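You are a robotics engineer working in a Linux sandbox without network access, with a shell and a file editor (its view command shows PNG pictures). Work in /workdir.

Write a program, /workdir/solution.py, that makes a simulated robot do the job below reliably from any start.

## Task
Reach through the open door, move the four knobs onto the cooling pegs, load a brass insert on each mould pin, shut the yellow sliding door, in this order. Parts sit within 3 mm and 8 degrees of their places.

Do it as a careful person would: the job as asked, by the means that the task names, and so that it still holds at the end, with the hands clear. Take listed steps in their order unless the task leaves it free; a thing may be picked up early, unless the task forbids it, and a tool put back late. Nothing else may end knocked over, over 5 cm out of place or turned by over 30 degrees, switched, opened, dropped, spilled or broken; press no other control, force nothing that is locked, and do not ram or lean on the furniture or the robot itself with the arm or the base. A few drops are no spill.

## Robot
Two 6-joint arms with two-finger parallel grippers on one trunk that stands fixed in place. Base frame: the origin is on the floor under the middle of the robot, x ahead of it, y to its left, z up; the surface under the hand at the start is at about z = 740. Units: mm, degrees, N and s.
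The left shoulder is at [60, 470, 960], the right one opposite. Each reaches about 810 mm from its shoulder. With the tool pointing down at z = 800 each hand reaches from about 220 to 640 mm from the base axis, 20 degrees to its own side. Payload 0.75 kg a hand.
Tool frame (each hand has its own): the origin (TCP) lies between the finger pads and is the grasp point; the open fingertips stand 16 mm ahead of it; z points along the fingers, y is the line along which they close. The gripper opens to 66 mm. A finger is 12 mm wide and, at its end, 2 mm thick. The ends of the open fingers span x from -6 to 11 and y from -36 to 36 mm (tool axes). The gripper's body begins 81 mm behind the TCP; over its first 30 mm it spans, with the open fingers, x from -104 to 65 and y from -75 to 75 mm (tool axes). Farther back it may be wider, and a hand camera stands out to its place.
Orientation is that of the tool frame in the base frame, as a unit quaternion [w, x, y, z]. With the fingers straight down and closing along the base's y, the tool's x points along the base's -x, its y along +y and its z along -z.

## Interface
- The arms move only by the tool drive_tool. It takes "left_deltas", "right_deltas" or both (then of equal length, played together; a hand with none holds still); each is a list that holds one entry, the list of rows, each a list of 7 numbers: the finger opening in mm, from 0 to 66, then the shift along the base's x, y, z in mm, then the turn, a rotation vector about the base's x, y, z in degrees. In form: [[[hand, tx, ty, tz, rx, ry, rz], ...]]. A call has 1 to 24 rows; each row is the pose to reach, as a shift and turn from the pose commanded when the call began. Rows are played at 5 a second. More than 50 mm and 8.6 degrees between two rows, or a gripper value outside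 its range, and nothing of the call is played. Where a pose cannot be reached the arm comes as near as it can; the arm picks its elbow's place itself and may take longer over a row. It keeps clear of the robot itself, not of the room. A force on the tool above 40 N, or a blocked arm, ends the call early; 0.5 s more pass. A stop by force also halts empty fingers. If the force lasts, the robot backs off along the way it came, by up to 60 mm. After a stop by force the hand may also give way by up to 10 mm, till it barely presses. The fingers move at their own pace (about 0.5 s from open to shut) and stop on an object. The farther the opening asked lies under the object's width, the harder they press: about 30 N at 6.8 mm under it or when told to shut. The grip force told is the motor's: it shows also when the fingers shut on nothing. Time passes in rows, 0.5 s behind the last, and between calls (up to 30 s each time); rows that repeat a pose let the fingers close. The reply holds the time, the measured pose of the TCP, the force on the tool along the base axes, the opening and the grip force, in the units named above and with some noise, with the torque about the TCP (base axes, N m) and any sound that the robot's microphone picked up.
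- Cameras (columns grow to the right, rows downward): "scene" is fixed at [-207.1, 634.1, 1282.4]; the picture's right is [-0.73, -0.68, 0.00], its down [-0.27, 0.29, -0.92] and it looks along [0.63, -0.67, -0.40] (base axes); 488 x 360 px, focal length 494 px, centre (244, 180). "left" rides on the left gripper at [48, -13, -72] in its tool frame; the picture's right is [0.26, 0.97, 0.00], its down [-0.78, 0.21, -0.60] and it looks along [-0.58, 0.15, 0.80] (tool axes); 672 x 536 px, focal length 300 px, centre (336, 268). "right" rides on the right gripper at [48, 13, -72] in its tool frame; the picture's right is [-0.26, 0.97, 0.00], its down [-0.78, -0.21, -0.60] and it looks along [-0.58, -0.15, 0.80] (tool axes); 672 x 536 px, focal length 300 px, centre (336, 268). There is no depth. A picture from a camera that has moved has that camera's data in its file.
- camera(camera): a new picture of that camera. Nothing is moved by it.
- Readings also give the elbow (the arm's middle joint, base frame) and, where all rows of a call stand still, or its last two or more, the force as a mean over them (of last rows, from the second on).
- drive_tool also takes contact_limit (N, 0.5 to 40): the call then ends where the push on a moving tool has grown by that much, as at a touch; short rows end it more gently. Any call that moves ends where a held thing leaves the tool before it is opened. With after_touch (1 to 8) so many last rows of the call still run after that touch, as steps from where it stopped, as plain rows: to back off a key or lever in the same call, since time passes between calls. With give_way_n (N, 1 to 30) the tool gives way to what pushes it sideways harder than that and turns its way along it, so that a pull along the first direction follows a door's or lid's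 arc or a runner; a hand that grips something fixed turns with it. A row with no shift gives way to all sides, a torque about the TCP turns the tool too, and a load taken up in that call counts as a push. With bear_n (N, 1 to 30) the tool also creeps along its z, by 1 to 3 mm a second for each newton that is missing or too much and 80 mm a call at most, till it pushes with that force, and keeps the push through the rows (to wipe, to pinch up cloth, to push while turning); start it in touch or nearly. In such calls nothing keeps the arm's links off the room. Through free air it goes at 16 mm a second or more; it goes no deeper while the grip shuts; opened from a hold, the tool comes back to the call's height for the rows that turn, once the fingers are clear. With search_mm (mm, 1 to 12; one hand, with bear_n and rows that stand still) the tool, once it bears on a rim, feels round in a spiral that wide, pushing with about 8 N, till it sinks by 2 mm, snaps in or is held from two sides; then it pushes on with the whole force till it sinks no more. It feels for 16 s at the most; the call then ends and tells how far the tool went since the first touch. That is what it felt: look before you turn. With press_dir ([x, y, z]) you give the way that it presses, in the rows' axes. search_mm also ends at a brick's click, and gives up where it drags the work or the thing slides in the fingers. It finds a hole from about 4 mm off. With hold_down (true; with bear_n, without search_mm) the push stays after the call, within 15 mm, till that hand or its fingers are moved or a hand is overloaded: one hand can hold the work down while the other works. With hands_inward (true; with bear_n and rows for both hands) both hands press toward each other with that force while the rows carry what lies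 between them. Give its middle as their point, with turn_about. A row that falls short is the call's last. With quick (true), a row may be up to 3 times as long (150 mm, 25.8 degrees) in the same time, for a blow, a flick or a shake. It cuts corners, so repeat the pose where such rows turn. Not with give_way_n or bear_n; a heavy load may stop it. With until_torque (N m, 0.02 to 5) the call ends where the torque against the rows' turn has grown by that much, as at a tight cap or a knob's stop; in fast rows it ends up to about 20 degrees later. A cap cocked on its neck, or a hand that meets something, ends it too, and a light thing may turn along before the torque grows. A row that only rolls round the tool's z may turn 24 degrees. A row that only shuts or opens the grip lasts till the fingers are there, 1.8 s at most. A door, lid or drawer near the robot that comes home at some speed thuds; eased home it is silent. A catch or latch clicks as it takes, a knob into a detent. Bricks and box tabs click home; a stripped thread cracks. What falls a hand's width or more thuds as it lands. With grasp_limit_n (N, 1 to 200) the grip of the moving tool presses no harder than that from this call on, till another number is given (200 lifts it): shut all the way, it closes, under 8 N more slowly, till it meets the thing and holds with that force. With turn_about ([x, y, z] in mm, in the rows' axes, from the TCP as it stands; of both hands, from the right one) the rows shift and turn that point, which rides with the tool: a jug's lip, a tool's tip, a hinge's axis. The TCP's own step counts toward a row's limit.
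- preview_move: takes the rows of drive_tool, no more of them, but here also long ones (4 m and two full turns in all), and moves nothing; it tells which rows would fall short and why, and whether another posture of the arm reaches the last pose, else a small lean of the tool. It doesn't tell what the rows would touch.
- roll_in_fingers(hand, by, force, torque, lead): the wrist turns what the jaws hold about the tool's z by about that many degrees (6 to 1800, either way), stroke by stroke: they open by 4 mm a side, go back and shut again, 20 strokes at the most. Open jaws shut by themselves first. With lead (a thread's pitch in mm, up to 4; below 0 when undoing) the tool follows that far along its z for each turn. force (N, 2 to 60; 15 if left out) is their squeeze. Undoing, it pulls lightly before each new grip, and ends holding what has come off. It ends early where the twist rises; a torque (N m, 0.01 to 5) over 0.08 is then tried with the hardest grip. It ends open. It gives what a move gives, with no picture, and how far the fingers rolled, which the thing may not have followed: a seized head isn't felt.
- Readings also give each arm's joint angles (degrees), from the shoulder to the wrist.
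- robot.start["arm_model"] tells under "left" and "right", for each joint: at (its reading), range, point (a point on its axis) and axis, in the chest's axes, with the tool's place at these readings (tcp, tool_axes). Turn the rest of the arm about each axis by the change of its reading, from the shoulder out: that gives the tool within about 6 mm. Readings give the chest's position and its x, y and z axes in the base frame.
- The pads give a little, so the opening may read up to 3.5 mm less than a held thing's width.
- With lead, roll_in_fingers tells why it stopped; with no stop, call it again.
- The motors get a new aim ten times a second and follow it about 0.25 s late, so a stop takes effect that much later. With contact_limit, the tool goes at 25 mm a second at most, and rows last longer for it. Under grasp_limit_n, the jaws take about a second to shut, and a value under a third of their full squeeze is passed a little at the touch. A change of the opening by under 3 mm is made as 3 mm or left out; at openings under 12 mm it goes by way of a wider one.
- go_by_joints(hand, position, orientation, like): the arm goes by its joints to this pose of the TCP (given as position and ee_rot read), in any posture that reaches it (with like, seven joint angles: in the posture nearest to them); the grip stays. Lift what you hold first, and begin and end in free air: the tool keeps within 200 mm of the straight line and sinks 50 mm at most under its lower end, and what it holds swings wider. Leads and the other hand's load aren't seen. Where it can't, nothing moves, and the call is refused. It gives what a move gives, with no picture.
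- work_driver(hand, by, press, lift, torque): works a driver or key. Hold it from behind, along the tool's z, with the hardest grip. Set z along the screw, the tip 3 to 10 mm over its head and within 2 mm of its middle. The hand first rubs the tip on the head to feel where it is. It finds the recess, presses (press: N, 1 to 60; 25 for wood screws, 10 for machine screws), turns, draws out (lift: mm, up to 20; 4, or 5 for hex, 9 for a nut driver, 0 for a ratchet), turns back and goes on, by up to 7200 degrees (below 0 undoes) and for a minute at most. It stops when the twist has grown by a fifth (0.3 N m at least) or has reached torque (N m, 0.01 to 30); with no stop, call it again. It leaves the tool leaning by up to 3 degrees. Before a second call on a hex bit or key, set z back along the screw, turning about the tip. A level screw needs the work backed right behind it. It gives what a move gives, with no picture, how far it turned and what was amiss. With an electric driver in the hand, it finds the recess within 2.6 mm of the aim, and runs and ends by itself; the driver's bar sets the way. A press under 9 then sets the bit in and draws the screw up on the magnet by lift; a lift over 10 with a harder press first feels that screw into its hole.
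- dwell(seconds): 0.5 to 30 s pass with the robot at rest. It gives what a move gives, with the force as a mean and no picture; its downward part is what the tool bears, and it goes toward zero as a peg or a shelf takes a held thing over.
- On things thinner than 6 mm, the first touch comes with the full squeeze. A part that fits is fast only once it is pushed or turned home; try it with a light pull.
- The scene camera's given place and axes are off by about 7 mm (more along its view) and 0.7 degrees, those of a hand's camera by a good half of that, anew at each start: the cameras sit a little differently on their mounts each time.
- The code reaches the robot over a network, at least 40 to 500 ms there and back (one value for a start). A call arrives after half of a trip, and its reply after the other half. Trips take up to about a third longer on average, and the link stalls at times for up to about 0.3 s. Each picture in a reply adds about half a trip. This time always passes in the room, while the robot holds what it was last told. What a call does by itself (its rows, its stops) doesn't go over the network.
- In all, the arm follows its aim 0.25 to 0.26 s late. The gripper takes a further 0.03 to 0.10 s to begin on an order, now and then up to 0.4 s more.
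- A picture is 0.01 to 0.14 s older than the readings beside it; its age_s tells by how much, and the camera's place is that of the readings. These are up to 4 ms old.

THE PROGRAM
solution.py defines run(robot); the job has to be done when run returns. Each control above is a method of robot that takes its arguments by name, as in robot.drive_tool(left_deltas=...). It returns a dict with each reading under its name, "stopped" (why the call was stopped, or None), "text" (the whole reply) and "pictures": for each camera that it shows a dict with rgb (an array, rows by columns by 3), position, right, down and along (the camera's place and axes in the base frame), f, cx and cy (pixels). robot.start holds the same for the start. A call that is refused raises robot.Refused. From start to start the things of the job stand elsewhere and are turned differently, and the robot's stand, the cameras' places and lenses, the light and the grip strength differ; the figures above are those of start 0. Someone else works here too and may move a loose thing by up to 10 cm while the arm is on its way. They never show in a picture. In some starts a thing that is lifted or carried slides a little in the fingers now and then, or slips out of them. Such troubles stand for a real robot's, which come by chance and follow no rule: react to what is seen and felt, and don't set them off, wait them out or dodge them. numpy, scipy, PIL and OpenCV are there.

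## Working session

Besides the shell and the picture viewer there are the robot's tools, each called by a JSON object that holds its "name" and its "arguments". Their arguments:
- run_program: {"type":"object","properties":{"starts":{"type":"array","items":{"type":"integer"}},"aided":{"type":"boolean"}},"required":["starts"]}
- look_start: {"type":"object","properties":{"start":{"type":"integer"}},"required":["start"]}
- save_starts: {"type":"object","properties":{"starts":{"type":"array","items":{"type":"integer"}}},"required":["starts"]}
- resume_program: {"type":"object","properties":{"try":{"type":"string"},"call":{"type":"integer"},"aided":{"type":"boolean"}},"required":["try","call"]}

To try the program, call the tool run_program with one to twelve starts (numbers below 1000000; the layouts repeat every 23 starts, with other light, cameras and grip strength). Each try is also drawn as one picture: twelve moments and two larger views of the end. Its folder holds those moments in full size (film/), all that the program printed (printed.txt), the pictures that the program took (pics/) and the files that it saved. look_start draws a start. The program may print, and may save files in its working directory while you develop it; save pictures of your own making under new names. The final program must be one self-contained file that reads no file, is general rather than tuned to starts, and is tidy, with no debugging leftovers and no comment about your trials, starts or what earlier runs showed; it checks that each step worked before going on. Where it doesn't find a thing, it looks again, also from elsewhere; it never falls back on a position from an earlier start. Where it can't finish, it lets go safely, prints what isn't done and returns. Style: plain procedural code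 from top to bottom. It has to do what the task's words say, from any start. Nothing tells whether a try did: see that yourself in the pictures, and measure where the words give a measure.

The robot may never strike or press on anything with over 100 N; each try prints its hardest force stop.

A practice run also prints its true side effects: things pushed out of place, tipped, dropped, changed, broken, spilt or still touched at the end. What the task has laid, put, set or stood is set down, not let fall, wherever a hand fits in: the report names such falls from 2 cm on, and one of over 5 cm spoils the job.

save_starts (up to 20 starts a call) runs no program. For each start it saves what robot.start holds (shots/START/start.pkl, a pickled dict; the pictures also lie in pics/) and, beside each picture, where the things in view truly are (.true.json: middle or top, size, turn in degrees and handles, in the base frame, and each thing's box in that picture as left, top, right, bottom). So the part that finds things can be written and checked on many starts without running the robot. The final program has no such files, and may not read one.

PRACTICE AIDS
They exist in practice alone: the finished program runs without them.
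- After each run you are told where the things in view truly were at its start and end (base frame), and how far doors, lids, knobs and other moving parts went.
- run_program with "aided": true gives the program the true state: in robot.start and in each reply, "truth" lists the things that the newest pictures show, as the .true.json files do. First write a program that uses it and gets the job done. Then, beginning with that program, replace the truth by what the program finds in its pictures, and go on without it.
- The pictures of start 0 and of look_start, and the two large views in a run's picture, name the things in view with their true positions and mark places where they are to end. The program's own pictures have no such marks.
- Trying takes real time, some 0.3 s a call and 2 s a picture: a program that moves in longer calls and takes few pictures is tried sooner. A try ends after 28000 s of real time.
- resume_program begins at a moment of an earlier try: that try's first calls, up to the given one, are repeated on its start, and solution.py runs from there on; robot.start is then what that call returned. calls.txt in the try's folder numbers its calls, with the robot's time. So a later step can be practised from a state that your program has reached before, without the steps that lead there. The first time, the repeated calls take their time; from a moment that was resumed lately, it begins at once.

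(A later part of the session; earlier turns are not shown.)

```bash
cd /workdir && cat src/p2.py src/p3.py
```

```text
# ---------------------------------------------------------------------------------------------
# Finding the knobs and inserts
# ---------------------------------------------------------------------------------------------
def grid(xs, ys):
    return np.stack(np.meshgrid(xs, ys), axis=-1).reshape(-1, 2)


def resting_height(kind, axis):
    """How far above the floor the middle of a part lies."""
    return max(r * np.hypot(axis[0], axis[1]) - h * axis[2] for r, h in kind.rings)


def postures(kind):
    """The axes with which a part can rest: standing, lying and on its head."""
    (foot, low), (top, high) = kind.rings[:2]
    lying = unit(np.array([high - low, 0.0, top - foot]))
    if kind.reversible:
        return [UP, *(about(2, np.arange(0, 180, 22.5)) @ lying)]
    return [UP, *(about(2, np.arange(0, 360, 30)) @ lying), -UP]


def likeness(view, kind):
    """For each pixel from 0 to 1, how much its surroundings have the colour of such a part."""
    red, green, blue = np.log(view.rgb + 10).transpose(2, 0, 1)
    if kind is INSERT:
        alike = (green - blue > 0.33) & (green - blue < 1.4) & (red - green > 0.04)
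    else:
        alike = (np.abs(red - blue) < 0.25) & (green > np.log(85))
    return cv2.blur(alike.astype(np.float32), (7, 7))


def part_outlines(camera, kind, centre, axis):
    """A part's outline and, if it shows, an insert's bore, each as colour, points and normals."""
    corners = np.concatenate([circle(centre + h * axis, axis, r) for r, h in kind.rings])
    outlines = [(kind.colour, *round_outline(camera, corners, 60))]
    facing = unit(camera.position - centre) @ axis
    if kind is INSERT and abs(facing) > 0.25:
        bore = circle(centre + np.sign(facing) * kind.half * axis, axis, BORE_RADIUS)
        outlines.append((-REDDISH, *round_outline(camera, bore, 24)))
    return outlines


def well_placed(view, points):
    """Which points the camera sees from near enough and from well above."""
    sight = points - view.camera.position
    distance = np.linalg.norm(sight, axis=-1)
    return (distance < 480) & (sight @ view.camera.axes[:, 2] > 35) & (-sight[..., 2] > 0.4 * distance)


def rough_scores(world, view, kind, spots, axis):
    """How well the picture shows a part that rests on each of these spots with this axis."""
    camera = view.camera
    centres = np.column_stack([spots, floor_under(world, spots) + resting_height(kind, axis)])
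    scores = np.full(len(spots), -1.0)
    sight = centres - camera.position
    near = well_placed(view, centres)
    near[near] = sample(view.likeness[kind.name], project(camera, centres[near])) > 0.15
    if near.any():
        first = unit(np.cross(sight[near], camera.axes[:, 0]))
        turn = np.linspace(0, 2 * np.pi, 20, endpoint=False)[:, None, None]
        outward = np.cos(turn) * first + np.sin(turn) * unit(np.cross(sight[near], first))
        radial = unit(outward - (outward @ axis)[..., None] * axis)
        rims = np.array([h * axis + r * radial for r, h in kind.rings])
        farthest = np.argmax(np.sum(rims * outward, axis=-1), axis=0)
        points = centres[near] + np.take_along_axis(rims, farthest[None, ..., None], 0)[0]
        normals = unit(project(camera, points + outward) - project(camera, points))
        match, shown = outline_match(view, points, normals, kind.colour, 2.5)
        scores[near] = np.sum(match * shown, axis=0) / np.maximum(shown.sum(0), 14)
    return centres, scores


def fit_part(view, obstacles, kind, centre, axis, spread, reaches):
    """Fit a part to a view, from a guess with the covariance of its shift and turn. The score
    tells how well it fits and shown how much of it is in sight, both from 0 to 1."""
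    camera = view.camera
    per_mm = view.f / np.linalg.norm(centre - camera.position)
    estimate, cov = np.zeros(6), spread
    for reach in reaches:
        turn = rotation(estimate[3:])
        outlines = part_outlines(camera, kind, centre + estimate[:3], turn @ axis)
        points, normals = (np.concatenate([o[k] for o in outlines]) for k in (1, 2))
        reach = max(2.0, reach * per_mm)
        edges, found = (np.concatenate(column) for column in zip(
            *(find_edges(view, project(camera, p), n, colour, reach) for colour, p, n in outlines)))
        shown = in_picture(view, points) & in_sight(view, obstacles, points)
        offsets = (points - centre - estimate[:3]) @ turn

        def misses(x):
            pixels = project(camera, centre + x[:3] + offsets @ rotation(x[3:]).T)
            return np.sum((pixels - edges) * normals, axis=1)[found & shown] / 2.0

        estimate, cov = fit_step(misses, estimate, np.zeros(6), spread, reach / 4)
    match = np.concatenate([outline_match(view, p, n, colour, 2.0)[0] for colour, p, n in outlines])
    close = np.zeros(len(points))
    close[found & shown] = np.exp(-(2.0 * misses(estimate) / (0.7 + 0.4 * per_mm)) ** 2)
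    merit = np.where(match > 0, match * (0.3 + 0.7 * close), match) * shown
    centre, axis = centre + estimate[:3], rotation(estimate[3:]) @ axis
    inside = centre + 0.55 * (points[:60] - centre)[shown[:60]]
    alike = sample(view.likeness[kind.name], project(camera, inside)).sum() / max(len(inside), 1)
    score = merit[:60].sum() / max(shown[:60].sum(), 30) + merit[60:].sum() / 48
    return SimpleNamespace(kind=kind, centre=centre, axis=axis, cov=cov, shown=shown[:60].mean(),
                           score=score * min(1.0, alike / 0.4), distance=view.f / per_mm, doubt=0,
                           debug=(project(camera, points), edges, found & shown, normals))


def resting_spread(axis):
    """The covariance of a guess at a part that rests on a level surface."""
    return np.diag(np.square([3.0, 3.0, 0.3, 0.5, 0.5, 0.5 if abs(axis[2]) > 0.9 else 12.0]))


def best_fit(world, view, obstacles, kind, near, axes):
    """The place near a spot, and the posture among these, that fit the view best."""
    steps = np.linspace(-1, 1, 9) * (3 + kind.radius / 3)
    spots = near[:2] + grid(steps, steps)
    guesses = []
    for axis in axes:
        centres, scores = rough_scores(world, view, kind, spots, axis)
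        guesses.append((scores.max(), centres[np.argmax(scores)], axis))
    guesses[1:] = sorted(guesses[1:], key=lambda guess: -guess[0])[:2]
    fits = [fit_part(view, obstacles, kind, centre, axis, resting_spread(axis), (2.5, 1.5, 1.0))
            for _, centre, axis in guesses]
    return max(fits, key=lambda fit: fit.score * min(1.0, fit.shown + 0.25) + 0.1 * fit.axis[2])


def parts_of(world, kind):
    return [part for part in world.parts if part.kind is kind]


def in_the_way(world, view, without=()):
    """The obstacles that may hide something from a view, with what its own hand holds."""
    held = view.arm.held
    extra = [part_cone(held, 1.5)] if held and not among(held, without) else []
    return solids(world, without, extra, keep_free=False)


def check_part(world, view, part):
    """Measure a known part anew if the view shows it well; doubt it if it isn't there."""
    distance = np.linalg.norm(part.centre - view.camera.position)
    points = part_outlines(view.camera, part.kind, part.centre, part.axis)[0][1]
    if not well_placed(view, part.centre) or in_picture(view, points).mean() < 0.5:
        return
    obstacles = in_the_way(world, view, (part, "pins"))
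    shown = np.mean(in_picture(view, points) & in_sight(view, obstacles, points))
    if shown < (0.5 if distance < 150 else 0.7):
        return
    fit = best_fit(world, view, obstacles, part.kind, part.centre, [part.axis])
    if fit.score < part.kind.sure and (part.kind is INSERT or world.knob_lost):
        fit = best_fit(world, view, obstacles, part.kind, part.centre, postures(part.kind))
    LOG.append(("check", view, part.centre, fit))
    if fit.score > 0.7 * part.kind.sure:
        moved = np.linalg.norm(fit.centre - part.centre) > 5 and fit.score > part.kind.sure
        if moved or distance < max(150, 1.2 * part.distance):
            vars(part).update(vars(fit), view=view)
        part.doubt = 0
    elif shown > 0.75:
        part.doubt += 1


def find_parts(world, view, kind, spots, axes):
    """Add the parts of a kind that the view shows on these spots and that aren't known yet."""
    spots = placed(world.state, "machine", np.pad(spots, ((0, 0), (0, 1))))[:, :2]
    centres = np.column_stack([spots, floor_under(world, spots) + kind.half])
    hopeful = well_placed(view, centres) & in_picture(view, centres)
    hopeful &= sample(view.likeness[kind.name], project(view.camera, centres)) > 0.15
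    obstacles, centres = in_the_way(world, view, ("pins",)), centres[hopeful]
    centres = centres[distance_to(obstacles, centres + UP * kind.radius) > 0.6 * kind.radius]
    scores = np.max([rough_scores(world, view, kind, centres[:, :2], axis)[1] for axis in axes], 0)
    centres, scores = centres[scores > 0.4], scores[scores > 0.4]
    scores *= in_sight(view, obstacles, centres + UP * kind.half)
    for _ in range(10):
        if not scores.any():
            break
        guess = centres[np.argmax(scores)]
        fit = best_fit(world, view, in_the_way(world, view, ("pins",)), kind, guess, axes)
        LOG.append(("find", view, guess, fit))
        apart = all(np.linalg.norm(fit.centre - part.centre) > 0.85 * (kind.radius + part.kind.radius)
                    for part in world.parts)
        real = apart and fit.shown > 0.7 and fit.score > kind.sure
        if real:
            fit.view = view
            world.parts.append(fit)
        scores[np.linalg.norm(centres - guess, axis=1) < kind.radius * (1.7 if real else 0.8)] = 0


def measure_held(world, view):
    """Measure how the held part sits between the fingers; it may have slid or turned."""
    arm, part = view.arm, view.arm.held
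    position, axes = view.camera.tool
    centre, axis = position + axes @ arm.grip[0], axes @ arm.grip[1]
    obstacles, turn = in_the_way(world, view, (part, "pins")), block_diag(axes, axes)

    def fit_from(shift, tilt, spread, reaches):
        return fit_part(view, obstacles, part.kind, centre + axes @ shift,
                        rotation(tilt * axes[:, 1]) @ axis,
                        turn @ np.diag(np.square(spread)) @ turn.T, reaches)

    fit = fit_from(np.zeros(3), 0, (1.0, 0.7, 1.0, 1.0, 2.0, 1.0), (1.5, 1.0, 0.7))
    LOG.append(("held", view, centre, fit))
    vars(part).update(vars(fit), view=view)
    arm.grip = (fit.centre - position) @ axes, fit.axis @ axes


def study(world, view, reaches=(9.0, 5.0, 3.0)):
    """Take from a view all that it tells about the equipment and the parts."""
    origin, axes = frame_pose(world.state, "machine")
    view.support = measure_place(world, view, reaches)
    for part in world.parts:
        part.centre = placed(world.state, "machine", (part.centre - origin) @ axes)
    view.likeness = {kind.name: likeness(view, kind) for kind in (KNOB, INSERT)}
    if view.arm.held:
        measure_held(world, view)
    for part in sorted(world.parts, key=lambda p: np.linalg.norm(p.centre - view.camera.position)):
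        if not among(part, [arm.held for arm in world.arms]):
            check_part(world, view, part)
    world.parts = [part for part in world.parts if part.doubt < 2]
    if len(parts_of(world, KNOB)) < 4:
        find_parts(world, view, KNOB, grid(range(-60, 61, 3), range(-81, 82, 3)), [UP])
    if len(parts_of(world, KNOB)) < 4 and world.knob_lost:
        find_parts(world, view, KNOB, grid(range(-320, 200, 4), range(-500, 600, 4)), postures(KNOB))
    find_parts(world, view, INSERT, grid(range(-320, 200, 3), range(-500, 600, 3)), postures(INSERT))


# ---------------------------------------------------------------------------------------------
# Room for the arm, and paths
# ---------------------------------------------------------------------------------------------
def hand_spheres(arm, gap):
    """Centres (tool frame) and radii of spheres that cover the hand and what it holds."""
    spheres = [(x, side * (gap / 2 + y), z, 0.04 * (16.5 - z))
               for z, back, front, inner, outer in FINGER_SECTIONS for side in (-1, 1)
               for x in (back, (back + front) / 2, front) for y in (inner, outer)]
    spheres += [*BODY_SPHERES, (55, 15 * arm.side, -80, 19)]
    if arm.held:
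        centre, axis = arm.grip
        spheres += [(*point, 0) for r, h in arm.held.kind.rings
                    for point in circle(centre + h * axis, axis, r, 10)]
    spheres = np.array(spheres, float)
    return spheres[:, :3], spheres[:, 3]


def arm_cones(world, arm):
    elbow, wrist, position, _ = chain(arm, true_joints(world, arm))
    return [((a + b) / 2, unit(b - a), np.linalg.norm(b - a) / 2 + 25, radius, radius)
            for a, b, radius in ((arm.shoulder, elbow, 50), (elbow, wrist, 50), (wrist, position, 110))]


def other_arm(world, arm):
    return world.arms[arm is world.arms[0]]


def clearance(arm, obstacles, joints, gap):
    """The least distance of the arm from the obstacles at each of these sets of joint angles."""
    centres, radii = hand_spheres(arm, gap)
    radii = np.append(radii, [38] * 4 + [48])
    room = []
    for batch in np.split(joints, range(40, len(joints), 40)):
        elbow, wrist, position, axes = chain(arm, batch)
        points = np.concatenate([position[:, None] + centres @ axes.transpose(0, 2, 1),
                                 np.linspace(wrist, elbow, 6, axis=1)[:, 1:]], axis=1)
        room.append((distance_to(obstacles, points) - radii).min(1))
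    return np.concatenate(room)


def reachable(joints):
    return np.all((joints > JOINT_LOW) & (joints < JOINT_HIGH), axis=-1)


def posture_cost(joints):
    """Low for postures far from a straight elbow, a straight wrist and a twisted hand."""
    return (np.maximum(55 - joints[..., 2], 0) / 12 + np.maximum(35 - joints[..., 4], 0) / 10
            + np.maximum(joints[..., 4] - 100, 0) / 15 + (joints[..., 3] / 70) ** 2
            + (joints[..., 5] / 80) ** 2)


def way(start, end):
    """About how far the parts of the hand travel between two sets of joint angles."""
    return np.linalg.norm((end - start) * [9, 9, 7, 3, 4, 2], axis=-1)


def find_path(world, arm, goal):
    """Joint angles to pass through so that the arm keeps clear of everything, or None."""
    obstacles = solids(world, extra=arm_cones(world, other_arm(world, arm)))
    gap = max(arm.gap, arm.opening)
    ends = np.array([true_joints(world, arm), goal])
    room_at_ends = clearance(arm, obstacles, ends, gap)

    def clear(start, end):
        joints = np.linspace(start, end, 3 + int(way(start, end) / 12))
        needed = np.min(room_at_ends[:, None] - 1.5 + 0.12 * way(ends[:, None], joints), axis=0)
        return np.all(clearance(arm, obstacles, joints, gap) >= np.minimum(needed, PATH_MARGIN))

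    if clear(*ends):
        return ends[1:]
    for spread in (0.5, 1.0, 1.6):
        share = np.clip(world.random.uniform(-0.5, 1.5, (400, 1)), 0, 1)
        positions, attitudes = forward(arm, ends[0] + share * (ends[1] - ends[0]))
        positions += spread * world.random.uniform((-130, -70, 0), (20, 70, 150), (400, 3))
        turns = rotation(spread * world.random.normal(0, 14, (400, 3)) * world.random.random((400, 1)))
        nodes = inverse(arm, positions, turns @ attitudes)
        nodes = nodes[reachable(nodes)]
        nodes = np.vstack([ends, nodes[clearance(arm, obstacles, nodes, gap) > PATH_MARGIN + 5]])
        lengths = way(nodes[:, None], nodes) + 60
        proven = set()
        for _ in range(150):
            total, before = dijkstra(lengths, indices=1, return_predecessors=True)
            if not np.isfinite(total[0]):
                break
            route = [0]
            while route[-1] != 1:
                route.append(before[route[-1]])
            for a, b in zip(route, route[1:]):
                if (a, b) not in proven and not clear(nodes[a], nodes[b]):
                    lengths[a, b] = lengths[b, a] = np.inf
                    break
                proven.add((a, b))
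            else:
                return nodes[route[1:]]
    return None


# ---------------------------------------------------------------------------------------------
# Moving. A joint only follows once its command leads it by its play, so the commands do.
# ---------------------------------------------------------------------------------------------
def play(world, arm, commands, **options):
    """Send commanded joint angles as rows. Returns why the arm was stopped, or None."""
    start, start_axes = forward(arm, arm.command)
    positions, attitudes = forward(arm, np.asarray(commands))
    rows = np.column_stack([np.full(len(positions), arm.opening), positions - start,
                            rotation_vector(attitudes @ start_axes.T)])
    before = arm.q
    reply = world.robot.drive_tool(**{arm.name + "_deltas": [rows.tolist()]}, **options)
    for each in world.arms:
        take_reading(each, reply)
    arm.command = arm.q.copy() if reply["stopped"] else np.array(commands[-1])
    loosen_arm(world, arm, way(before, arm.q))
    carry_along(world, arm)
    TRACE(world, arm, before, reply)
    return reply["stopped"]


def carry_along(world, arm):
    if arm.held:
        position, axes = tool_pose(world, arm)
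        arm.held.centre, arm.held.axis = position + axes @ arm.grip[0], axes @ arm.grip[1]


def joint_play(arm):
    """Half of each joint's dead band; the shoulder's grows with the load."""
    reach = np.linalg.norm((forward(arm, arm.q)[0] - arm.shoulder)[:2])
    return PLAY + [0, 0.0009 * reach, 0, 0, 0, 0]


def follow(world, arm, changes):
    """Take the joints through these changes, one a row."""
    start, half_play = arm.q, joint_play(arm)
    lead, last, commands = arm.command - start, np.zeros(6), []
    for change in changes:
        turning = np.abs(change - last) > 0.025
        ahead = np.sign(change - last)
        lead = np.where(turning, ahead * np.maximum(half_play, ahead * lead), lead)
        last = np.where(turning, change, last)
        commands.append(start + change + lead)
    for batch in np.array_split(commands + commands[-1:], 1 + len(commands) // 24):
        stopped = play(world, arm, batch)
        if arm.held and arm.gap < arm.held.kind.gaps[0]:
            raise Setback(f"the {arm.held.kind.name} slipped out of the fingers")
        if stopped:
            raise Setback(f"the {arm.name} arm was stopped: {stopped}")
    free = (np.abs(arm.q - start) > 0.12) & (np.abs(arm.q - start - last) < 0.6 * np.abs(last) + 0.1)
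    arm.command = np.where(free, arm.q + np.sign(lead) * half_play, arm.command)


def go(world, arm, goal, pace=28.0):
    """Move straight in the joints to these true angles, by about pace mm a row."""
    change = goal - true_joints(world, arm)
    steps = np.array([0.5] + [1.0] * int(way(0, change) / pace) + [0.5])
    follow(world, arm, np.outer(np.cumsum(steps) / steps.sum(), change))


def nudge(world, arm, shift):
    """Shift the TCP a little, with the wrist's joints left as they are."""
    joints = true_joints(world, arm)
    positions = forward(arm, joints + np.vstack([np.zeros(6), 0.01 * np.eye(6)[:3]]))[0]
    joints[:3] += 0.85 * np.linalg.solve((positions[1:] - positions[0]).T / 0.01, shift)
    go(world, arm, joints, pace=4.0)


def glide(world, arm, position, axes, pace=7.0):
    """Move the TCP straight to a pose nearby, by about pace mm a row."""
    start, start_axes = tool_pose(world, arm)
    turn = rotation_vector(axes @ start_axes.T)
    count = 2 + int((np.linalg.norm(position - start) + 3 * np.linalg.norm(turn)) / pace)
    share = np.linspace(0, 1, count + 1)[1:, None]
    joints = inverse(arm, start + share * (position - start), rotation(share * turn) @ start_axes)
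    if not np.all((joints > JOINT_LOW - 7) & (joints < JOINT_HIGH + 7)):
        raise Setback(f"the {arm.name} arm does not reach")
    follow(world, arm, joints - true_joints(world, arm))


def relax(world, arm):
    """Take back whatever the command leads the joints by, so that the hand no longer presses."""
    play(world, arm, np.linspace(arm.command, arm.q, 5)[1:])


def set_fingers(world, arm, opening):
    arm.opening = opening
    play(world, arm, [arm.command] * 3)


def travel(world, arm, position, axes):
    """Go to a pose on a free path, with the other arm out of the way."""
    idle = other_arm(world, arm)
    if not idle.parked:
        park(world, idle)
    arm.parked = False
    take_path(world, arm, inverse(arm, position, axes))


def take_path(world, arm, goal):
    path = find_path(world, arm, goal)
    if path is None:
        raise Setback(f"the {arm.name} arm finds no free path")
    for joints in path:
        go(world, arm, joints)


def park(world, arm):
    position = arm.shoulder + [150, 60 * arm.side, 20]
    take_path(world, arm, inverse(arm, position, hand_attitude(20 * arm.side, 0)))
    arm.parked = True


def look(world, arm):
    view = new_view(arm, world.robot.camera(camera=arm.name)["pictures"][arm.name])
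    arm.q = view.q
    carry_along(world, arm)
    study(world, view)
    SEEN(world, view)
    return view
```

```bash
cd /workdir && cat src/p4.py src/p5.py dev/dbg.py
```

```text
# ---------------------------------------------------------------------------------------------
# Choosing what to do next
# ---------------------------------------------------------------------------------------------
def attitude_costs(world, arm, obstacles, point, gap, yaws=YAWS, leans=LEANS):
    """What it costs to bring the fingers down on a point, for each yaw and lean."""
    attitudes = hand_attitude(yaws[:, None], leans)
    costs = pose_costs(world, arm, obstacles, point - attitudes @ GRIP_POINT, attitudes, gap)
    return costs + ((leans - 12) / 25) ** 2


def pose_costs(world, arm, obstacles, positions, attitudes, gap, rises=(4.0, 18.0, HOVER + 8)):
    """What it costs to come down to each of these poses: infinite where the arm doesn't reach or
    has no room. After setbacks the costs vary by chance, so that other ways are tried."""
    joints = np.array([inverse(arm, positions + rise * UP, attitudes) for rise in rises])
    good = reachable(joints).all(0)
    room = np.full(good.shape, np.inf)
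    for level in joints:
        if good.any():
            room[good] = np.minimum(room[good], clearance(arm, obstacles, level[good], gap))
            good &= room > 2.5
    costs = posture_cost(joints[0]) + (np.maximum(7 - room, 0) / 1.5) ** 2
    costs += 0.7 * min(world.setbacks, 4) * world.random.random(costs.shape)
    return np.where(good, costs, np.inf)


def stand_costs(world, arm, kind, foot, without=()):
    """The least cost, for each lean, of holding a part that stands at this foot."""
    point = foot + UP * (kind.half + kind.grip_at)
    return attitude_costs(world, arm, solids(world, without), point, kind.opening).min(0)


def standing(part):
    return part.axis[2] > 0.9


def grip_point(part, top):
    """Where the fingers take a part of which this end is to be the top."""
    return part.centre + part.kind.grip_at * top + (0.0 if abs(top[2]) > 0.9 else 1.5) * UP


def grips(world, arm, part):
    """The ways to take a part: cost, attitude, the end that is to be the top, and the index of
    the lean with which the hand then sets it down. A knob on its head is first laid down."""
    obstacles, ways = solids(world, [part]), []
    if abs(part.axis[2]) > 0.9:
        choices = [(part.axis, YAWS, turn) for turn in ((0,) if standing(part) else (-85, 85))]
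    else:
        heading = np.degrees(np.arctan2(part.axis[1], part.axis[0]))
        tilt = 5 * round(angle_between(part.axis, UP) / 5)
        choices = [(end * part.axis, np.array([heading + 90 - 90 * side]), end * side * tilt)
                   for end in ((1, -1) if part.kind.reversible else (1,)) for side in (1, -1)]
    for top, yaws, turn in choices:
        costs = attitude_costs(world, arm, obstacles, grip_point(part, top), part.kind.opening, yaws)
        ways += [(column.min(), hand_attitude(yaws[column.argmin()], lean), top,
                  int(np.searchsorted(LEANS, lean + turn)))
                 for lean, column in zip(LEANS, costs.T)
                 if np.isfinite(column.min()) and LEANS[0] <= lean + turn <= LEANS[-1]]
    return ways


def seated_on(world, part):
    """The index of the pin that a part sits on as it should, or None."""
    offsets = part.centre - UP * part.kind.half - pin_places(world, part.kind.goal)
    index = int(np.argmin(np.linalg.norm(offsets, axis=1)))
    return index if standing(part) and np.linalg.norm(offsets[index]) < 5.5 else None


def loose_parts(world, kind):
    return [part for part in parts_of(world, kind) if seated_on(world, part) is None]


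def parts_near(world, kind, foot, gap):
    """The parts that leave less than this gap to one of a kind that stands at this foot."""
    return [part for part in world.parts if not among(part, [arm.held for arm in world.arms])
            and np.linalg.norm((part.centre - foot)[:2]) < part.kind.radius + kind.radius + gap]


def open_pins(world, kind):
    return [index for index, foot in enumerate(pin_places(world, kind.goal))
            if not parts_near(world, kind, foot, 5)]


def free_spots(world, kind):
    """Places on the table (machine frame) where a part can be set down for a while."""
    spots = [(-130.0, y, TABLE_Z) for y in (-200, -150, -100, -50, 0, 50, 100, 150)]
    spots += [(-170.0, 10.0, TABLE_Z), (-205.0, 10.0, TABLE_Z)]
    return [spot for spot in spots
            if not parts_near(world, kind, placed(world.state, "machine", spot), 24)]


def direct_job(world, kind):
    """The next part that one arm can take straight to a pin, when all are shared out best."""
    parts, pins = loose_parts(world, kind), open_pins(world, kind)
    jobs = [[(np.inf,)] * len(pins) for _ in parts]
    for arm in world.arms:
        stands = [stand_costs(world, arm, kind, pin_places(world, kind.goal)[pin]) for pin in pins]
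        for row, part in zip(jobs, parts):
            for cost, attitude, top, lean in grips(world, arm, part) if part.axis[2] > -0.9 else ():
                for k, pin in enumerate(pins):
                    total = cost + stands[k][lean] + 0.3 * arm.parked
                    if total < row[k][0]:
                        row[k] = (total, arm, part, attitude, top, (kind.goal, PINS[kind.goal][pin]))
    costs = np.array([[min(job[0], 40) for job in row] for row in jobs]).reshape(len(parts), len(pins))
    return min((jobs[i][k] for i, k in zip(*linear_sum_assignment(costs))),
               key=lambda job: job[0], default=(np.inf,))


def staging_job(world, parts):
    """The best way to set one of these parts down on a free spot, upright and within reach of an
    arm that can take it on to a pin."""
    best = (np.inf,)
    for kind in (kind for kind in (KNOB, INSERT) if any(part.kind is kind for part in parts)):
        ways = [(arm, part, *grip) for arm in world.arms for part in parts if part.kind is kind
                for grip in grips(world, arm, part)]
        feet = pin_places(world, kind.goal)[open_pins(world, kind) or slice(None)]
        onward = {arm.name: np.min([stand_costs(world, arm, kind, foot, world.parts)
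                                    for foot in feet], axis=0) for arm in world.arms}
        for spot in free_spots(world, kind):
            foot = placed(world.state, "machine", spot)
            stands = {arm.name: stand_costs(world, arm, kind, foot) for arm in world.arms}
            later = min(30, *(np.min(stands[name] + onward[name]) for name in HANDS))
            for arm, part, cost, attitude, top, lean in ways:
                total = cost + stands[arm.name][lean] + later
                if total < best[0]:
                    best = (total, arm, part, attitude, top, ("machine", spot))
    return best


def next_job(world, kind):
    """Arm, part, attitude, the part's top and its target (frame and foot) for the next move."""
    loose = loose_parts(world, kind)
    blocking = [part for foot in pin_places(world, kind.goal)
                for part in parts_near(world, kind, foot, 8) if part.kind is not kind]
    job = staging_job(world, blocking)
    if not np.isfinite(job[0]):
        job = direct_job(world, kind)
    if job[0] > DEAR:
        awkward = [part for part in loose if job[0] == np.inf or part is job[2]]
        job = min(job, staging_job(world, awkward), key=lambda option: option[0])
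    if not np.isfinite(job[0]):
        raise Setback(f"no {kind.name} can be reached")
    return job[1:]


# ---------------------------------------------------------------------------------------------
# Looking round
# ---------------------------------------------------------------------------------------------
def inspect(world, spot, arms=None):
    """Take a picture of a point (base frame) from about 200 mm, with the arm that best can."""
    attitudes = hand_attitude(YAWS[:, None], np.arange(-10.0, 41.0, 10.0)).reshape(-1, 3, 3)
    positions = spot - attitudes @ [24.0, 0.0, 135.0]
    choices = []
    for arm in arms or world.arms:
        if arm.held is None:
            costs = pose_costs(world, arm, solids(world), positions, attitudes, 130.0, (-15.0, 0.0))
            eyes = positions + attitudes @ arm.mount[0]
            costs += ((angle_between(eyes - spot, UP) - 22) / 15) ** 2 + 0.7 * arm.parked
            hidden = distance_to(solids(world, world.parts, keep_free=False),
                                 np.linspace(spot + 25 * UP, eyes, 25)).min(0) < 3
            costs[hidden] = np.inf
            choices.append((costs.min(), arm, int(costs.argmin())))
    cost, arm, index = min(choices, key=lambda choice: choice[0])
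    if not np.isfinite(cost):
        return None
    arm.opening = 66.0
    travel(world, arm, positions[index], attitudes[index])
    return look(world, arm)


def well_supported(view, frame):
    fitting, shown = view.support[frame]
    return fitting >= 40 and fitting > 0.55 * shown


def find_machine(world):
    """Find the cameras' mounts and the machine, moving the hands back if it doesn't show."""
    pictures = world.robot.start["pictures"]
    prior = world.cov.copy()
    for attempt in range(4):
        views = [new_view(arm, pictures[arm.name]) for arm in world.arms]
        world.state, world.cov = np.zeros(len(prior)), prior.copy()
        mounted = [measure_mount(world, view) for view in views]
        for view in views:
            measure_attitude(world, view)
        for view in views:
            set_camera(world, view)
        search_frame(world, views, "machine", np.arange(400, 601, 50), np.arange(-250, 251, 50), 50)
        for view in views:
            measure_place(world, view, (14.0, 9.0, 5.0, 3.0))
        for view in views:
            study(world, view)
            SEEN(world, view)
        if all(mounted) and all(well_supported(view, "machine") for view in views):
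            return
        world.parts = []
        for arm in world.arms:
            position = np.array([250.0, -arm.side * (150 + 30 * attempt), 1060.0 - 20 * attempt])
            axes = hand_attitude(arm.side * 15 * attempt, -8 + 4 * attempt)
            go(world, arm, inverse(arm, position, axes))
        pictures = {name: world.robot.camera(camera=name)["pictures"][name] for name in HANDS}
    raise GiveUp("the machine was not found")


def search(world, kind):
    """Look from place after place till four parts of a kind are known."""
    spots = [(-160, y, TABLE_Z) for y in (0, 200, -200, 380, -380)]
    spots += [(-10, y, 780) for y in (145, -145)] + [(110, 0, 835), (-270, 150, 740), (-270, -150, 740)]
    spots.insert(0 if kind is KNOB else 3, (0, 0, MOULD_Z))
    spots = list(placed(world.state, "machine", spots))
    if world.lost_at is not None:
        spots.insert(0, np.append(world.lost_at[:2], floor_under(world, world.lost_at)))
    for spot in spots:
        inspect(world, spot)
        if len(parts_of(world, kind)) >= 4:
            world.lost_at = None
            return
        world.knob_lost |= kind is KNOB
    raise Setback(f"only {len(parts_of(world, kind))} {kind.name}s were found")


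# ---------------------------------------------------------------------------------------------
# Taking a part and setting it down
# ---------------------------------------------------------------------------------------------
def grip_miss(world, arm, part, top):
    position, axes = tool_pose(world, arm)
    return grip_point(part, top) - position - axes @ GRIP_POINT


def pick(world, arm, part, attitude, top):
    kind, planned, axis = part.kind, part.centre, part.axis
    arm.opening = kind.opening
    travel(world, arm, grip_point(part, top) - attitude @ GRIP_POINT + HOVER * UP, attitude)
    view = look(world, arm)
    if part.view is not view:
        world.parts = [other for other in world.parts if other is not part]
        world.lost_at = planned
        raise Setback(f"the {kind.name} is not where it was")
    sense = np.sign(part.axis @ axis) if kind.reversible else 1.0
    if np.linalg.norm(part.centre - planned) > 6 or angle_between(sense * part.axis, axis) > 12:
        raise Setback(f"the {kind.name} lies otherwise than it seemed")
    if abs(axis[2]) < 0.9:
        turn = np.degrees(np.cross(axis, sense * part.axis)[2])
        attitude, top = about(2, turn) @ attitude, about(2, turn) @ top
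    glide(world, arm, grip_point(part, top) - attitude @ GRIP_POINT + 18 * UP, attitude)
    for _ in range(12):
        miss = grip_miss(world, arm, part, top)
        aside = np.linalg.norm(miss[:2])
        if aside < 1.3 and abs(miss[2]) < 1.6:
            break
        nudge(world, arm, np.append(miss[:2], max(miss[2], -7.0 if aside < 3.5 else -1.0)))
    NOTE("at grip", miss)
    if np.linalg.norm(miss) > 4:
        raise Setback(f"the fingers do not get round the {kind.name}")
    look(world, arm)
    position, axes = tool_pose(world, arm)
    set_fingers(world, arm, 2 * kind.radius + 5)
    set_fingers(world, arm, 0.0)
    NOTE("gap", arm.gap, (part.centre - position) @ axes)
    if not kind.gaps[0] < arm.gap < kind.gaps[1]:
        raise Setback(f"the fingers missed the {kind.name}")
    arm.held = part
    arm.grip = (part.centre - position) @ axes * [1, 0, 1], unit(top @ axes * [1, 0, 1])
    carry_along(world, arm)
    glide(world, arm, position + HOVER * UP, axes)
    look(world, arm)


def held_foot(part):
    """The point on the floor that the held part would rest over if it were let go as it is."""
    if standing(part):
        return part.centre - part.axis * part.kind.half
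    return part.centre - UP * resting_height(part.kind, part.axis)


def upright_turn(part):
    """The least rotation that stands a part upright, or lays a knob on its side that isn't near."""
    goal = UP
    if part.axis[2] < -0.7:
        goal = postures(part.kind)[1]
        goal = about(2, np.degrees(np.arctan2(part.axis[1], part.axis[0]))) @ goal
    return rotation(unit(np.cross(part.axis, goal)) * angle_between(part.axis, goal))


def put_attitude(world, arm, foot):
    """The cheapest attitude with which the held part can be set down at a foot, and its cost."""
    part, (_, axes) = arm.held, tool_pose(world, arm)
    attitudes = about(2, YAWS) @ upright_turn(part) @ axes
    height = resting_height(part.kind, attitudes[0] @ arm.grip[1])
    positions = foot + UP * height - attitudes @ arm.grip[0]
    empty = SimpleNamespace(**{**vars(arm), "held": None})
    costs = pose_costs(world, empty, solids(world), positions, attitudes, arm.gap + RELEASE)
    return costs.min(), attitudes[costs.argmin()]


def choose_target(world, arm, wanted):
    """The wanted target if the held part can still go there, else another pin or a free spot."""
    kind = arm.held.kind
    pins = [(kind.goal, PINS[kind.goal][k]) for k in open_pins(world, kind)]
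    spots = [("machine", spot) for spot in free_spots(world, kind)]
    targets = spots + (pins if kind is world.turn_of and arm.held.axis[2] > -0.7 else [])
    choices = []
    for target in targets:
        cost, attitude = put_attitude(world, arm, placed(world.state, *target))
        choices.append((cost + (0 if target == wanted else 6 if target in pins else 25), target, attitude))
    cost, target, attitude = min(choices, key=lambda choice: choice[0], default=(np.inf, None, None))
    if not np.isfinite(cost):
        raise Setback(f"there is no place for the {kind.name}")
    return target, attitude


def lower(world, arm, target, pin):
    """Lower the held part over a pin of this height. Returns how far above the floor it stops."""
    stalls, lined_up = 0, 0
    for _ in range(40):
        miss = placed(world.state, *target) - held_foot(arm.held)
        height, aside = -miss[2], np.linalg.norm(miss[:2])
        NOTE("lower", miss, stalls)
        if height < 1.0 or stalls >= (2 if height < 4 else 5):
            break
        drop = min(4.0, height + 1)
        if height < pin - 4:
            miss[:2] = 0
        elif height > pin + 5:
            drop = min(8.0, height - pin - 3)
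        elif aside > 0.9 + 0.1 * lined_up and height > pin + 0.5:
            drop, lined_up = height - pin - 3, lined_up + 1
        nudge(world, arm, np.append(miss[:2], -drop))
        sunk = height + (placed(world.state, *target) - held_foot(arm.held))[2]
        stalls = stalls + 1 if drop >= 2 and sunk < 0.8 else 0
    return height


def put(world, arm, wanted):
    part = arm.held
    target, attitude = choose_target(world, arm, wanted)
    pin = PIN_HEIGHT.get(target[0], 0.0)

    def above(axes, height):
        rest = resting_height(part.kind, axes @ arm.grip[1])
        return placed(world.state, *target) + UP * (rest + height) - axes @ arm.grip[0]

    travel(world, arm, above(attitude, HOVER + 6), attitude)
    look(world, arm)
    if parts_near(world, part.kind, placed(world.state, *target), 3):
        raise Setback(f"something is in the {part.kind.name}'s place")
    for attempt in range(4):
        attitude = upright_turn(part) @ tool_pose(world, arm)[1] if standing(part) else attitude
        glide(world, arm, above(attitude, pin + 13), attitude)
        look(world, arm)
        height = lower(world, arm, target, pin)
        relax(world, arm)
        if height < 5:
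            break
    else:
        raise Setback(f"the {part.kind.name} does not go down")
    let_go(world, arm)
    view = look(world, arm)
    if part.view is not view:
        part.doubt += 1
        raise Setback(f"the {part.kind.name} is not where it was put")


def let_go(world, arm):
    arm.held.distance, arm.held = np.inf, None
    set_fingers(world, arm, min(arm.gap + RELEASE, 66.0))
    position, axes = tool_pose(world, arm)
    glide(world, arm, position + HOVER * UP, axes)


def recover(world):
    """After a setback: note what was dropped, and bring the working hand up into free air."""
    world.setbacks += 1
    for arm in world.arms:
        if arm.parked:
            continue
        relax(world, arm)
        if arm.held and arm.gap < arm.held.kind.gaps[0]:
            world.parts = [part for part in world.parts if part is not arm.held]
            world.knob_lost |= arm.held.kind is KNOB
            world.lost_at, arm.held = arm.held.centre, None
        if arm.held is None:
            set_fingers(world, arm, max(arm.opening, min(max(arm.gap + RELEASE, 34.0), 66.0)))
        position, axes = tool_pose(world, arm)
        room = clearance(arm, solids(world), true_joints(world, arm)[None], arm.gap)[0]
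        if room < 10:
            try:
                glide(world, arm, position + 30 * UP, axes)
            except Setback:
                relax(world, arm)


def move_parts(world, kind):
    """Bring the four parts of a kind onto their pins, and see that they are there."""
    world.turn_of, world.setbacks, target, confirmed = kind, 0, None, False
    for _ in range(60):
        try:
            holding = [arm for arm in world.arms if arm.held]
            seated = {seated_on(world, part) for part in parts_of(world, kind)} - {None}
            if holding:
                put(world, holding[0], target)
                world.setbacks = max(world.setbacks - 1, 0)
            elif len(seated) == 4 and confirmed:
                return
            elif len(seated) == 4:
                confirmed = confirm(world, kind)
            elif len(parts_of(world, kind)) < 4 and not loose_parts(world, kind):
                search(world, kind)
            else:
                confirmed = False
                arm, part, attitude, top, target = next_job(world, kind)
                NOTE("job", arm.name, part.kind.name, part.centre, part.axis, target)
                pick(world, arm, part, attitude, top)
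        except Setback as trouble:
            print(f"Setback: {trouble}.")
            recover(world)
            if world.setbacks > 14:
                break
    raise GiveUp(f"not all {kind.name}s are on their pins")


def confirm(world, kind):
    """Look at the parts of a kind once more; True if each shows on its pin."""
    for part in parts_of(world, kind):
        part.view, part.distance = None, np.inf
    inspect(world, pin_places(world, kind.goal).mean(0))
    for part in parts_of(world, kind):
        if part.view is None:
            inspect(world, part.centre)
    return len({seated_on(world, part) for part in parts_of(world, kind) if part.view} - {None}) == 4


# ---------------------------------------------------------------------------------------------
# The door
# ---------------------------------------------------------------------------------------------
def door_gap(world):
    return DOOR_TRAVEL + world.state[frame_slice("door")][1]


def handle_pose(world, axes, slid=0.0):
    """Where the TCP is when it holds the handle and the door has gone on by so much."""
    along = -frame_pose(world.state, "door")[1][:, 1]
    return placed(world.state, "door", HANDLE) + np.multiply.outer(slid, along) - axes @ HANDLE_GRIP


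def door_job(world):
    """The arm and attitude that can slide the door farthest, and how far that is."""
    slides = np.linspace(0, door_gap(world) + 25, 14)
    moving, fixed = solids(world, DOOR_BOXES[1:2]), solids(world, DOOR_BOXES)
    best = (np.inf,)
    for arm, yaw, lean in product(world.arms, np.arange(-70, 71, 10), np.arange(30, 81, 10)):
        axes = hand_attitude(yaw, lean)
        joints = inverse(arm, handle_pose(world, axes, slides), axes)
        before = inverse(arm, handle_pose(world, axes) - np.outer([0, 30, 60], axes[:, 2]), axes)
        if reachable(before).all() and clearance(arm, moving, before, 50.0).min() > 7:
            good = reachable(joints) & (clearance(arm, fixed, joints, 50.0) > 15)
            count = int(np.cumprod(good).sum())
            cost = (posture_cost(joints[:max(count, 1)]).max() + (yaw / 45) ** 2
                    + 8 * (count < len(slides)) + (len(slides) - count)
                    + 0.7 * world.setbacks * world.random.random())
            if count > 2 and cost < best[0]:
                best = (cost, arm, axes, slides[count - 1])
    if not np.isfinite(best[0]):
        raise Setback("the door's handle cannot be reached")
    return best[1:]


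def slide_door(world):
    arm, axes, reach = door_job(world)
    NOTE("door", arm.name, axes[:, 2], reach, door_gap(world))
    arm.opening = 50.0
    travel(world, arm, handle_pose(world, axes) - 60 * axes[:, 2], axes)
    look(world, arm)
    glide(world, arm, handle_pose(world, axes) - 25 * axes[:, 2], axes)
    glide(world, arm, handle_pose(world, axes), axes)
    for _ in range(2):
        nudge(world, arm, handle_pose(world, axes) - tool_pose(world, arm)[0])
    try:
        set_fingers(world, arm, 0.0)
        NOTE("handle gap", arm.gap)
        if not 5 < arm.gap < 15:
            raise Setback("the fingers missed the handle")
        index, stalls = frame_slice("door").start + 1, 0
        goal = max(door_gap(world) - reach + 10, -15.0)
        for _ in range(40):
            left = door_gap(world) - goal
            if left < 3 or stalls >= 4 or arm.gap < 5:
                break
            step = min(door_gap(world) - 25, left, 110.0) if door_gap(world) > 35 else min(5.0, left)
            before = tool_pose(world, arm)[0]
            glide(world, arm, handle_pose(world, axes, step), axes, pace=8.0 if step > 5 else 2.0)
            gone = (tool_pose(world, arm)[0] - before) @ frame_pose(world.state, "door")[1][:, 1]
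            world.state[index] += gone
            stalls = stalls + 1 if gone > -1.5 else 0
            NOTE("slide", step, gone, door_gap(world), arm.force, arm.gap)
    finally:
        world.cov[frame_slice("door"), frame_slice("door")] += np.diag([0.0, 8.0 ** 2, 0.0])
        relax(world, arm)
        set_fingers(world, arm, 50.0)
        position, axes = tool_pose(world, arm)
        glide(world, arm, position - 60 * axes[:, 2], axes)


def measure_door(world):
    """Look at the door's leading edge; True if it was seen well."""
    edge = placed(world.state, "door", (-120.0, 195.6, 760.0))
    view = inspect(world, edge)
    return view is not None and well_supported(view, "door")


def shut_door(world):
    world.setbacks = 0
    for _ in range(8):
        try:
            slide_door(world)
            seen = measure_door(world)
            NOTE("door seen", seen, door_gap(world))
            if seen and door_gap(world) < 3:
                return
        except Setback as trouble:
            print(f"Setback: {trouble}.")
            recover(world)
    raise GiveUp("the door is not shut")


def run(robot):
    world = new_world(robot)
    try:
        find_machine(world)
        move_parts(world, KNOB)
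        move_parts(world, INSERT)
        shut_door(world)
        for arm in world.arms:
            park(world, arm)
        print("Done.")
    except GiveUp as trouble:
        print(f"Not done: {trouble}.")


import pickle, time, traceback
DBG = dict(views=[], steps=[], notes=[], t0=time.time(), calls=0, truth=None)
np.set_printoptions(precision=1, suppress=True, linewidth=170)
def NOTE(*a):
    print(f"[{DBG['calls']}]", *[round(float(x), 1) if isinstance(x, (float, np.floating)) else x for x in a])
def TRACE(world, arm, before, reply):
    DBG['steps'].append((DBG['calls'], arm.name, before, arm.q.copy(), arm.command.copy(), arm.gap, arm.force, reply['stopped'], reply['time_s']))
    extra = [l for l in reply['text'].split('\n') if not l.startswith(('left', 'right', 'time_s', 'chest'))]
    if extra: print(f"[{DBG['calls']}]   ", ' | '.join(extra)[:300])
def SEEN(world, view):
    fits = [(w, f.kind.name, g, f.centre, f.axis, f.score, f.shown, f.debug) for w, v, g, f in LOG]; LOG.clear()
    DBG['views'].append(dict(call=DBG['calls'], arm=view.arm.name, q=view.q, gap=view.gap, f=view.f, centre=view.centre, jpg=cv2.imencode('.png', view.raw)[1],
        state=world.state.copy(), cov=world.cov.copy(), debug=view.debug[:4], support=view.support, fits=fits, truth=DBG['truth'],
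        parts=[(p.kind.name, p.centre.copy(), p.axis.copy(), among(p, [a.held for a in world.arms])) for p in world.parts], grip=view.arm.grip if view.arm.held else None))
    h = [f for f in fits if f[0] == 'held']
    print(f"[{DBG['calls']}] view {len(DBG['views'])-1} {view.arm.name}", ' '.join(f'{a}/{b}' for a, b in view.support.values()), 'K%d I%d' % (len(parts_of(world, KNOB)), len(parts_of(world, INSERT))),
          *(('held', view.arm.grip[0], np.round(np.degrees(np.arctan2(view.arm.grip[1][0], -view.arm.grip[1][2])), 1), np.round(np.degrees(view.arm.grip[1][1]), 1), 'score %.2f shown %.2f' % h[-1][5:7]) if h and view.arm.held else ()))
_new_view, _run = new_view, run
def new_view(arm, picture):
    v = _new_view(arm, picture); v.raw = np.asarray(picture['rgb'])[..., :3].astype(np.uint8); return v
class Counting:
    def __init__(s, r): s.r = r; s.start = r.start; s.Refused = r.Refused
    def __getattr__(s, n):
        def f(**k):
            r = getattr(s.r, n)(**k); DBG['calls'] += 1
            if n == 'camera': DBG['truth'] = r.get('truth')
            return r
        return f
def run(robot):
    DBG['start'] = robot.start
    try: _run(Counting(robot))
    except Exception: traceback.print_exc(); print(traceback.format_exc())
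    print('real', round(time.time() - DBG['t0']), 'cpu', round(time.process_time()))
    pickle.dump(DBG, open('dbg.pkl', 'wb'))
```

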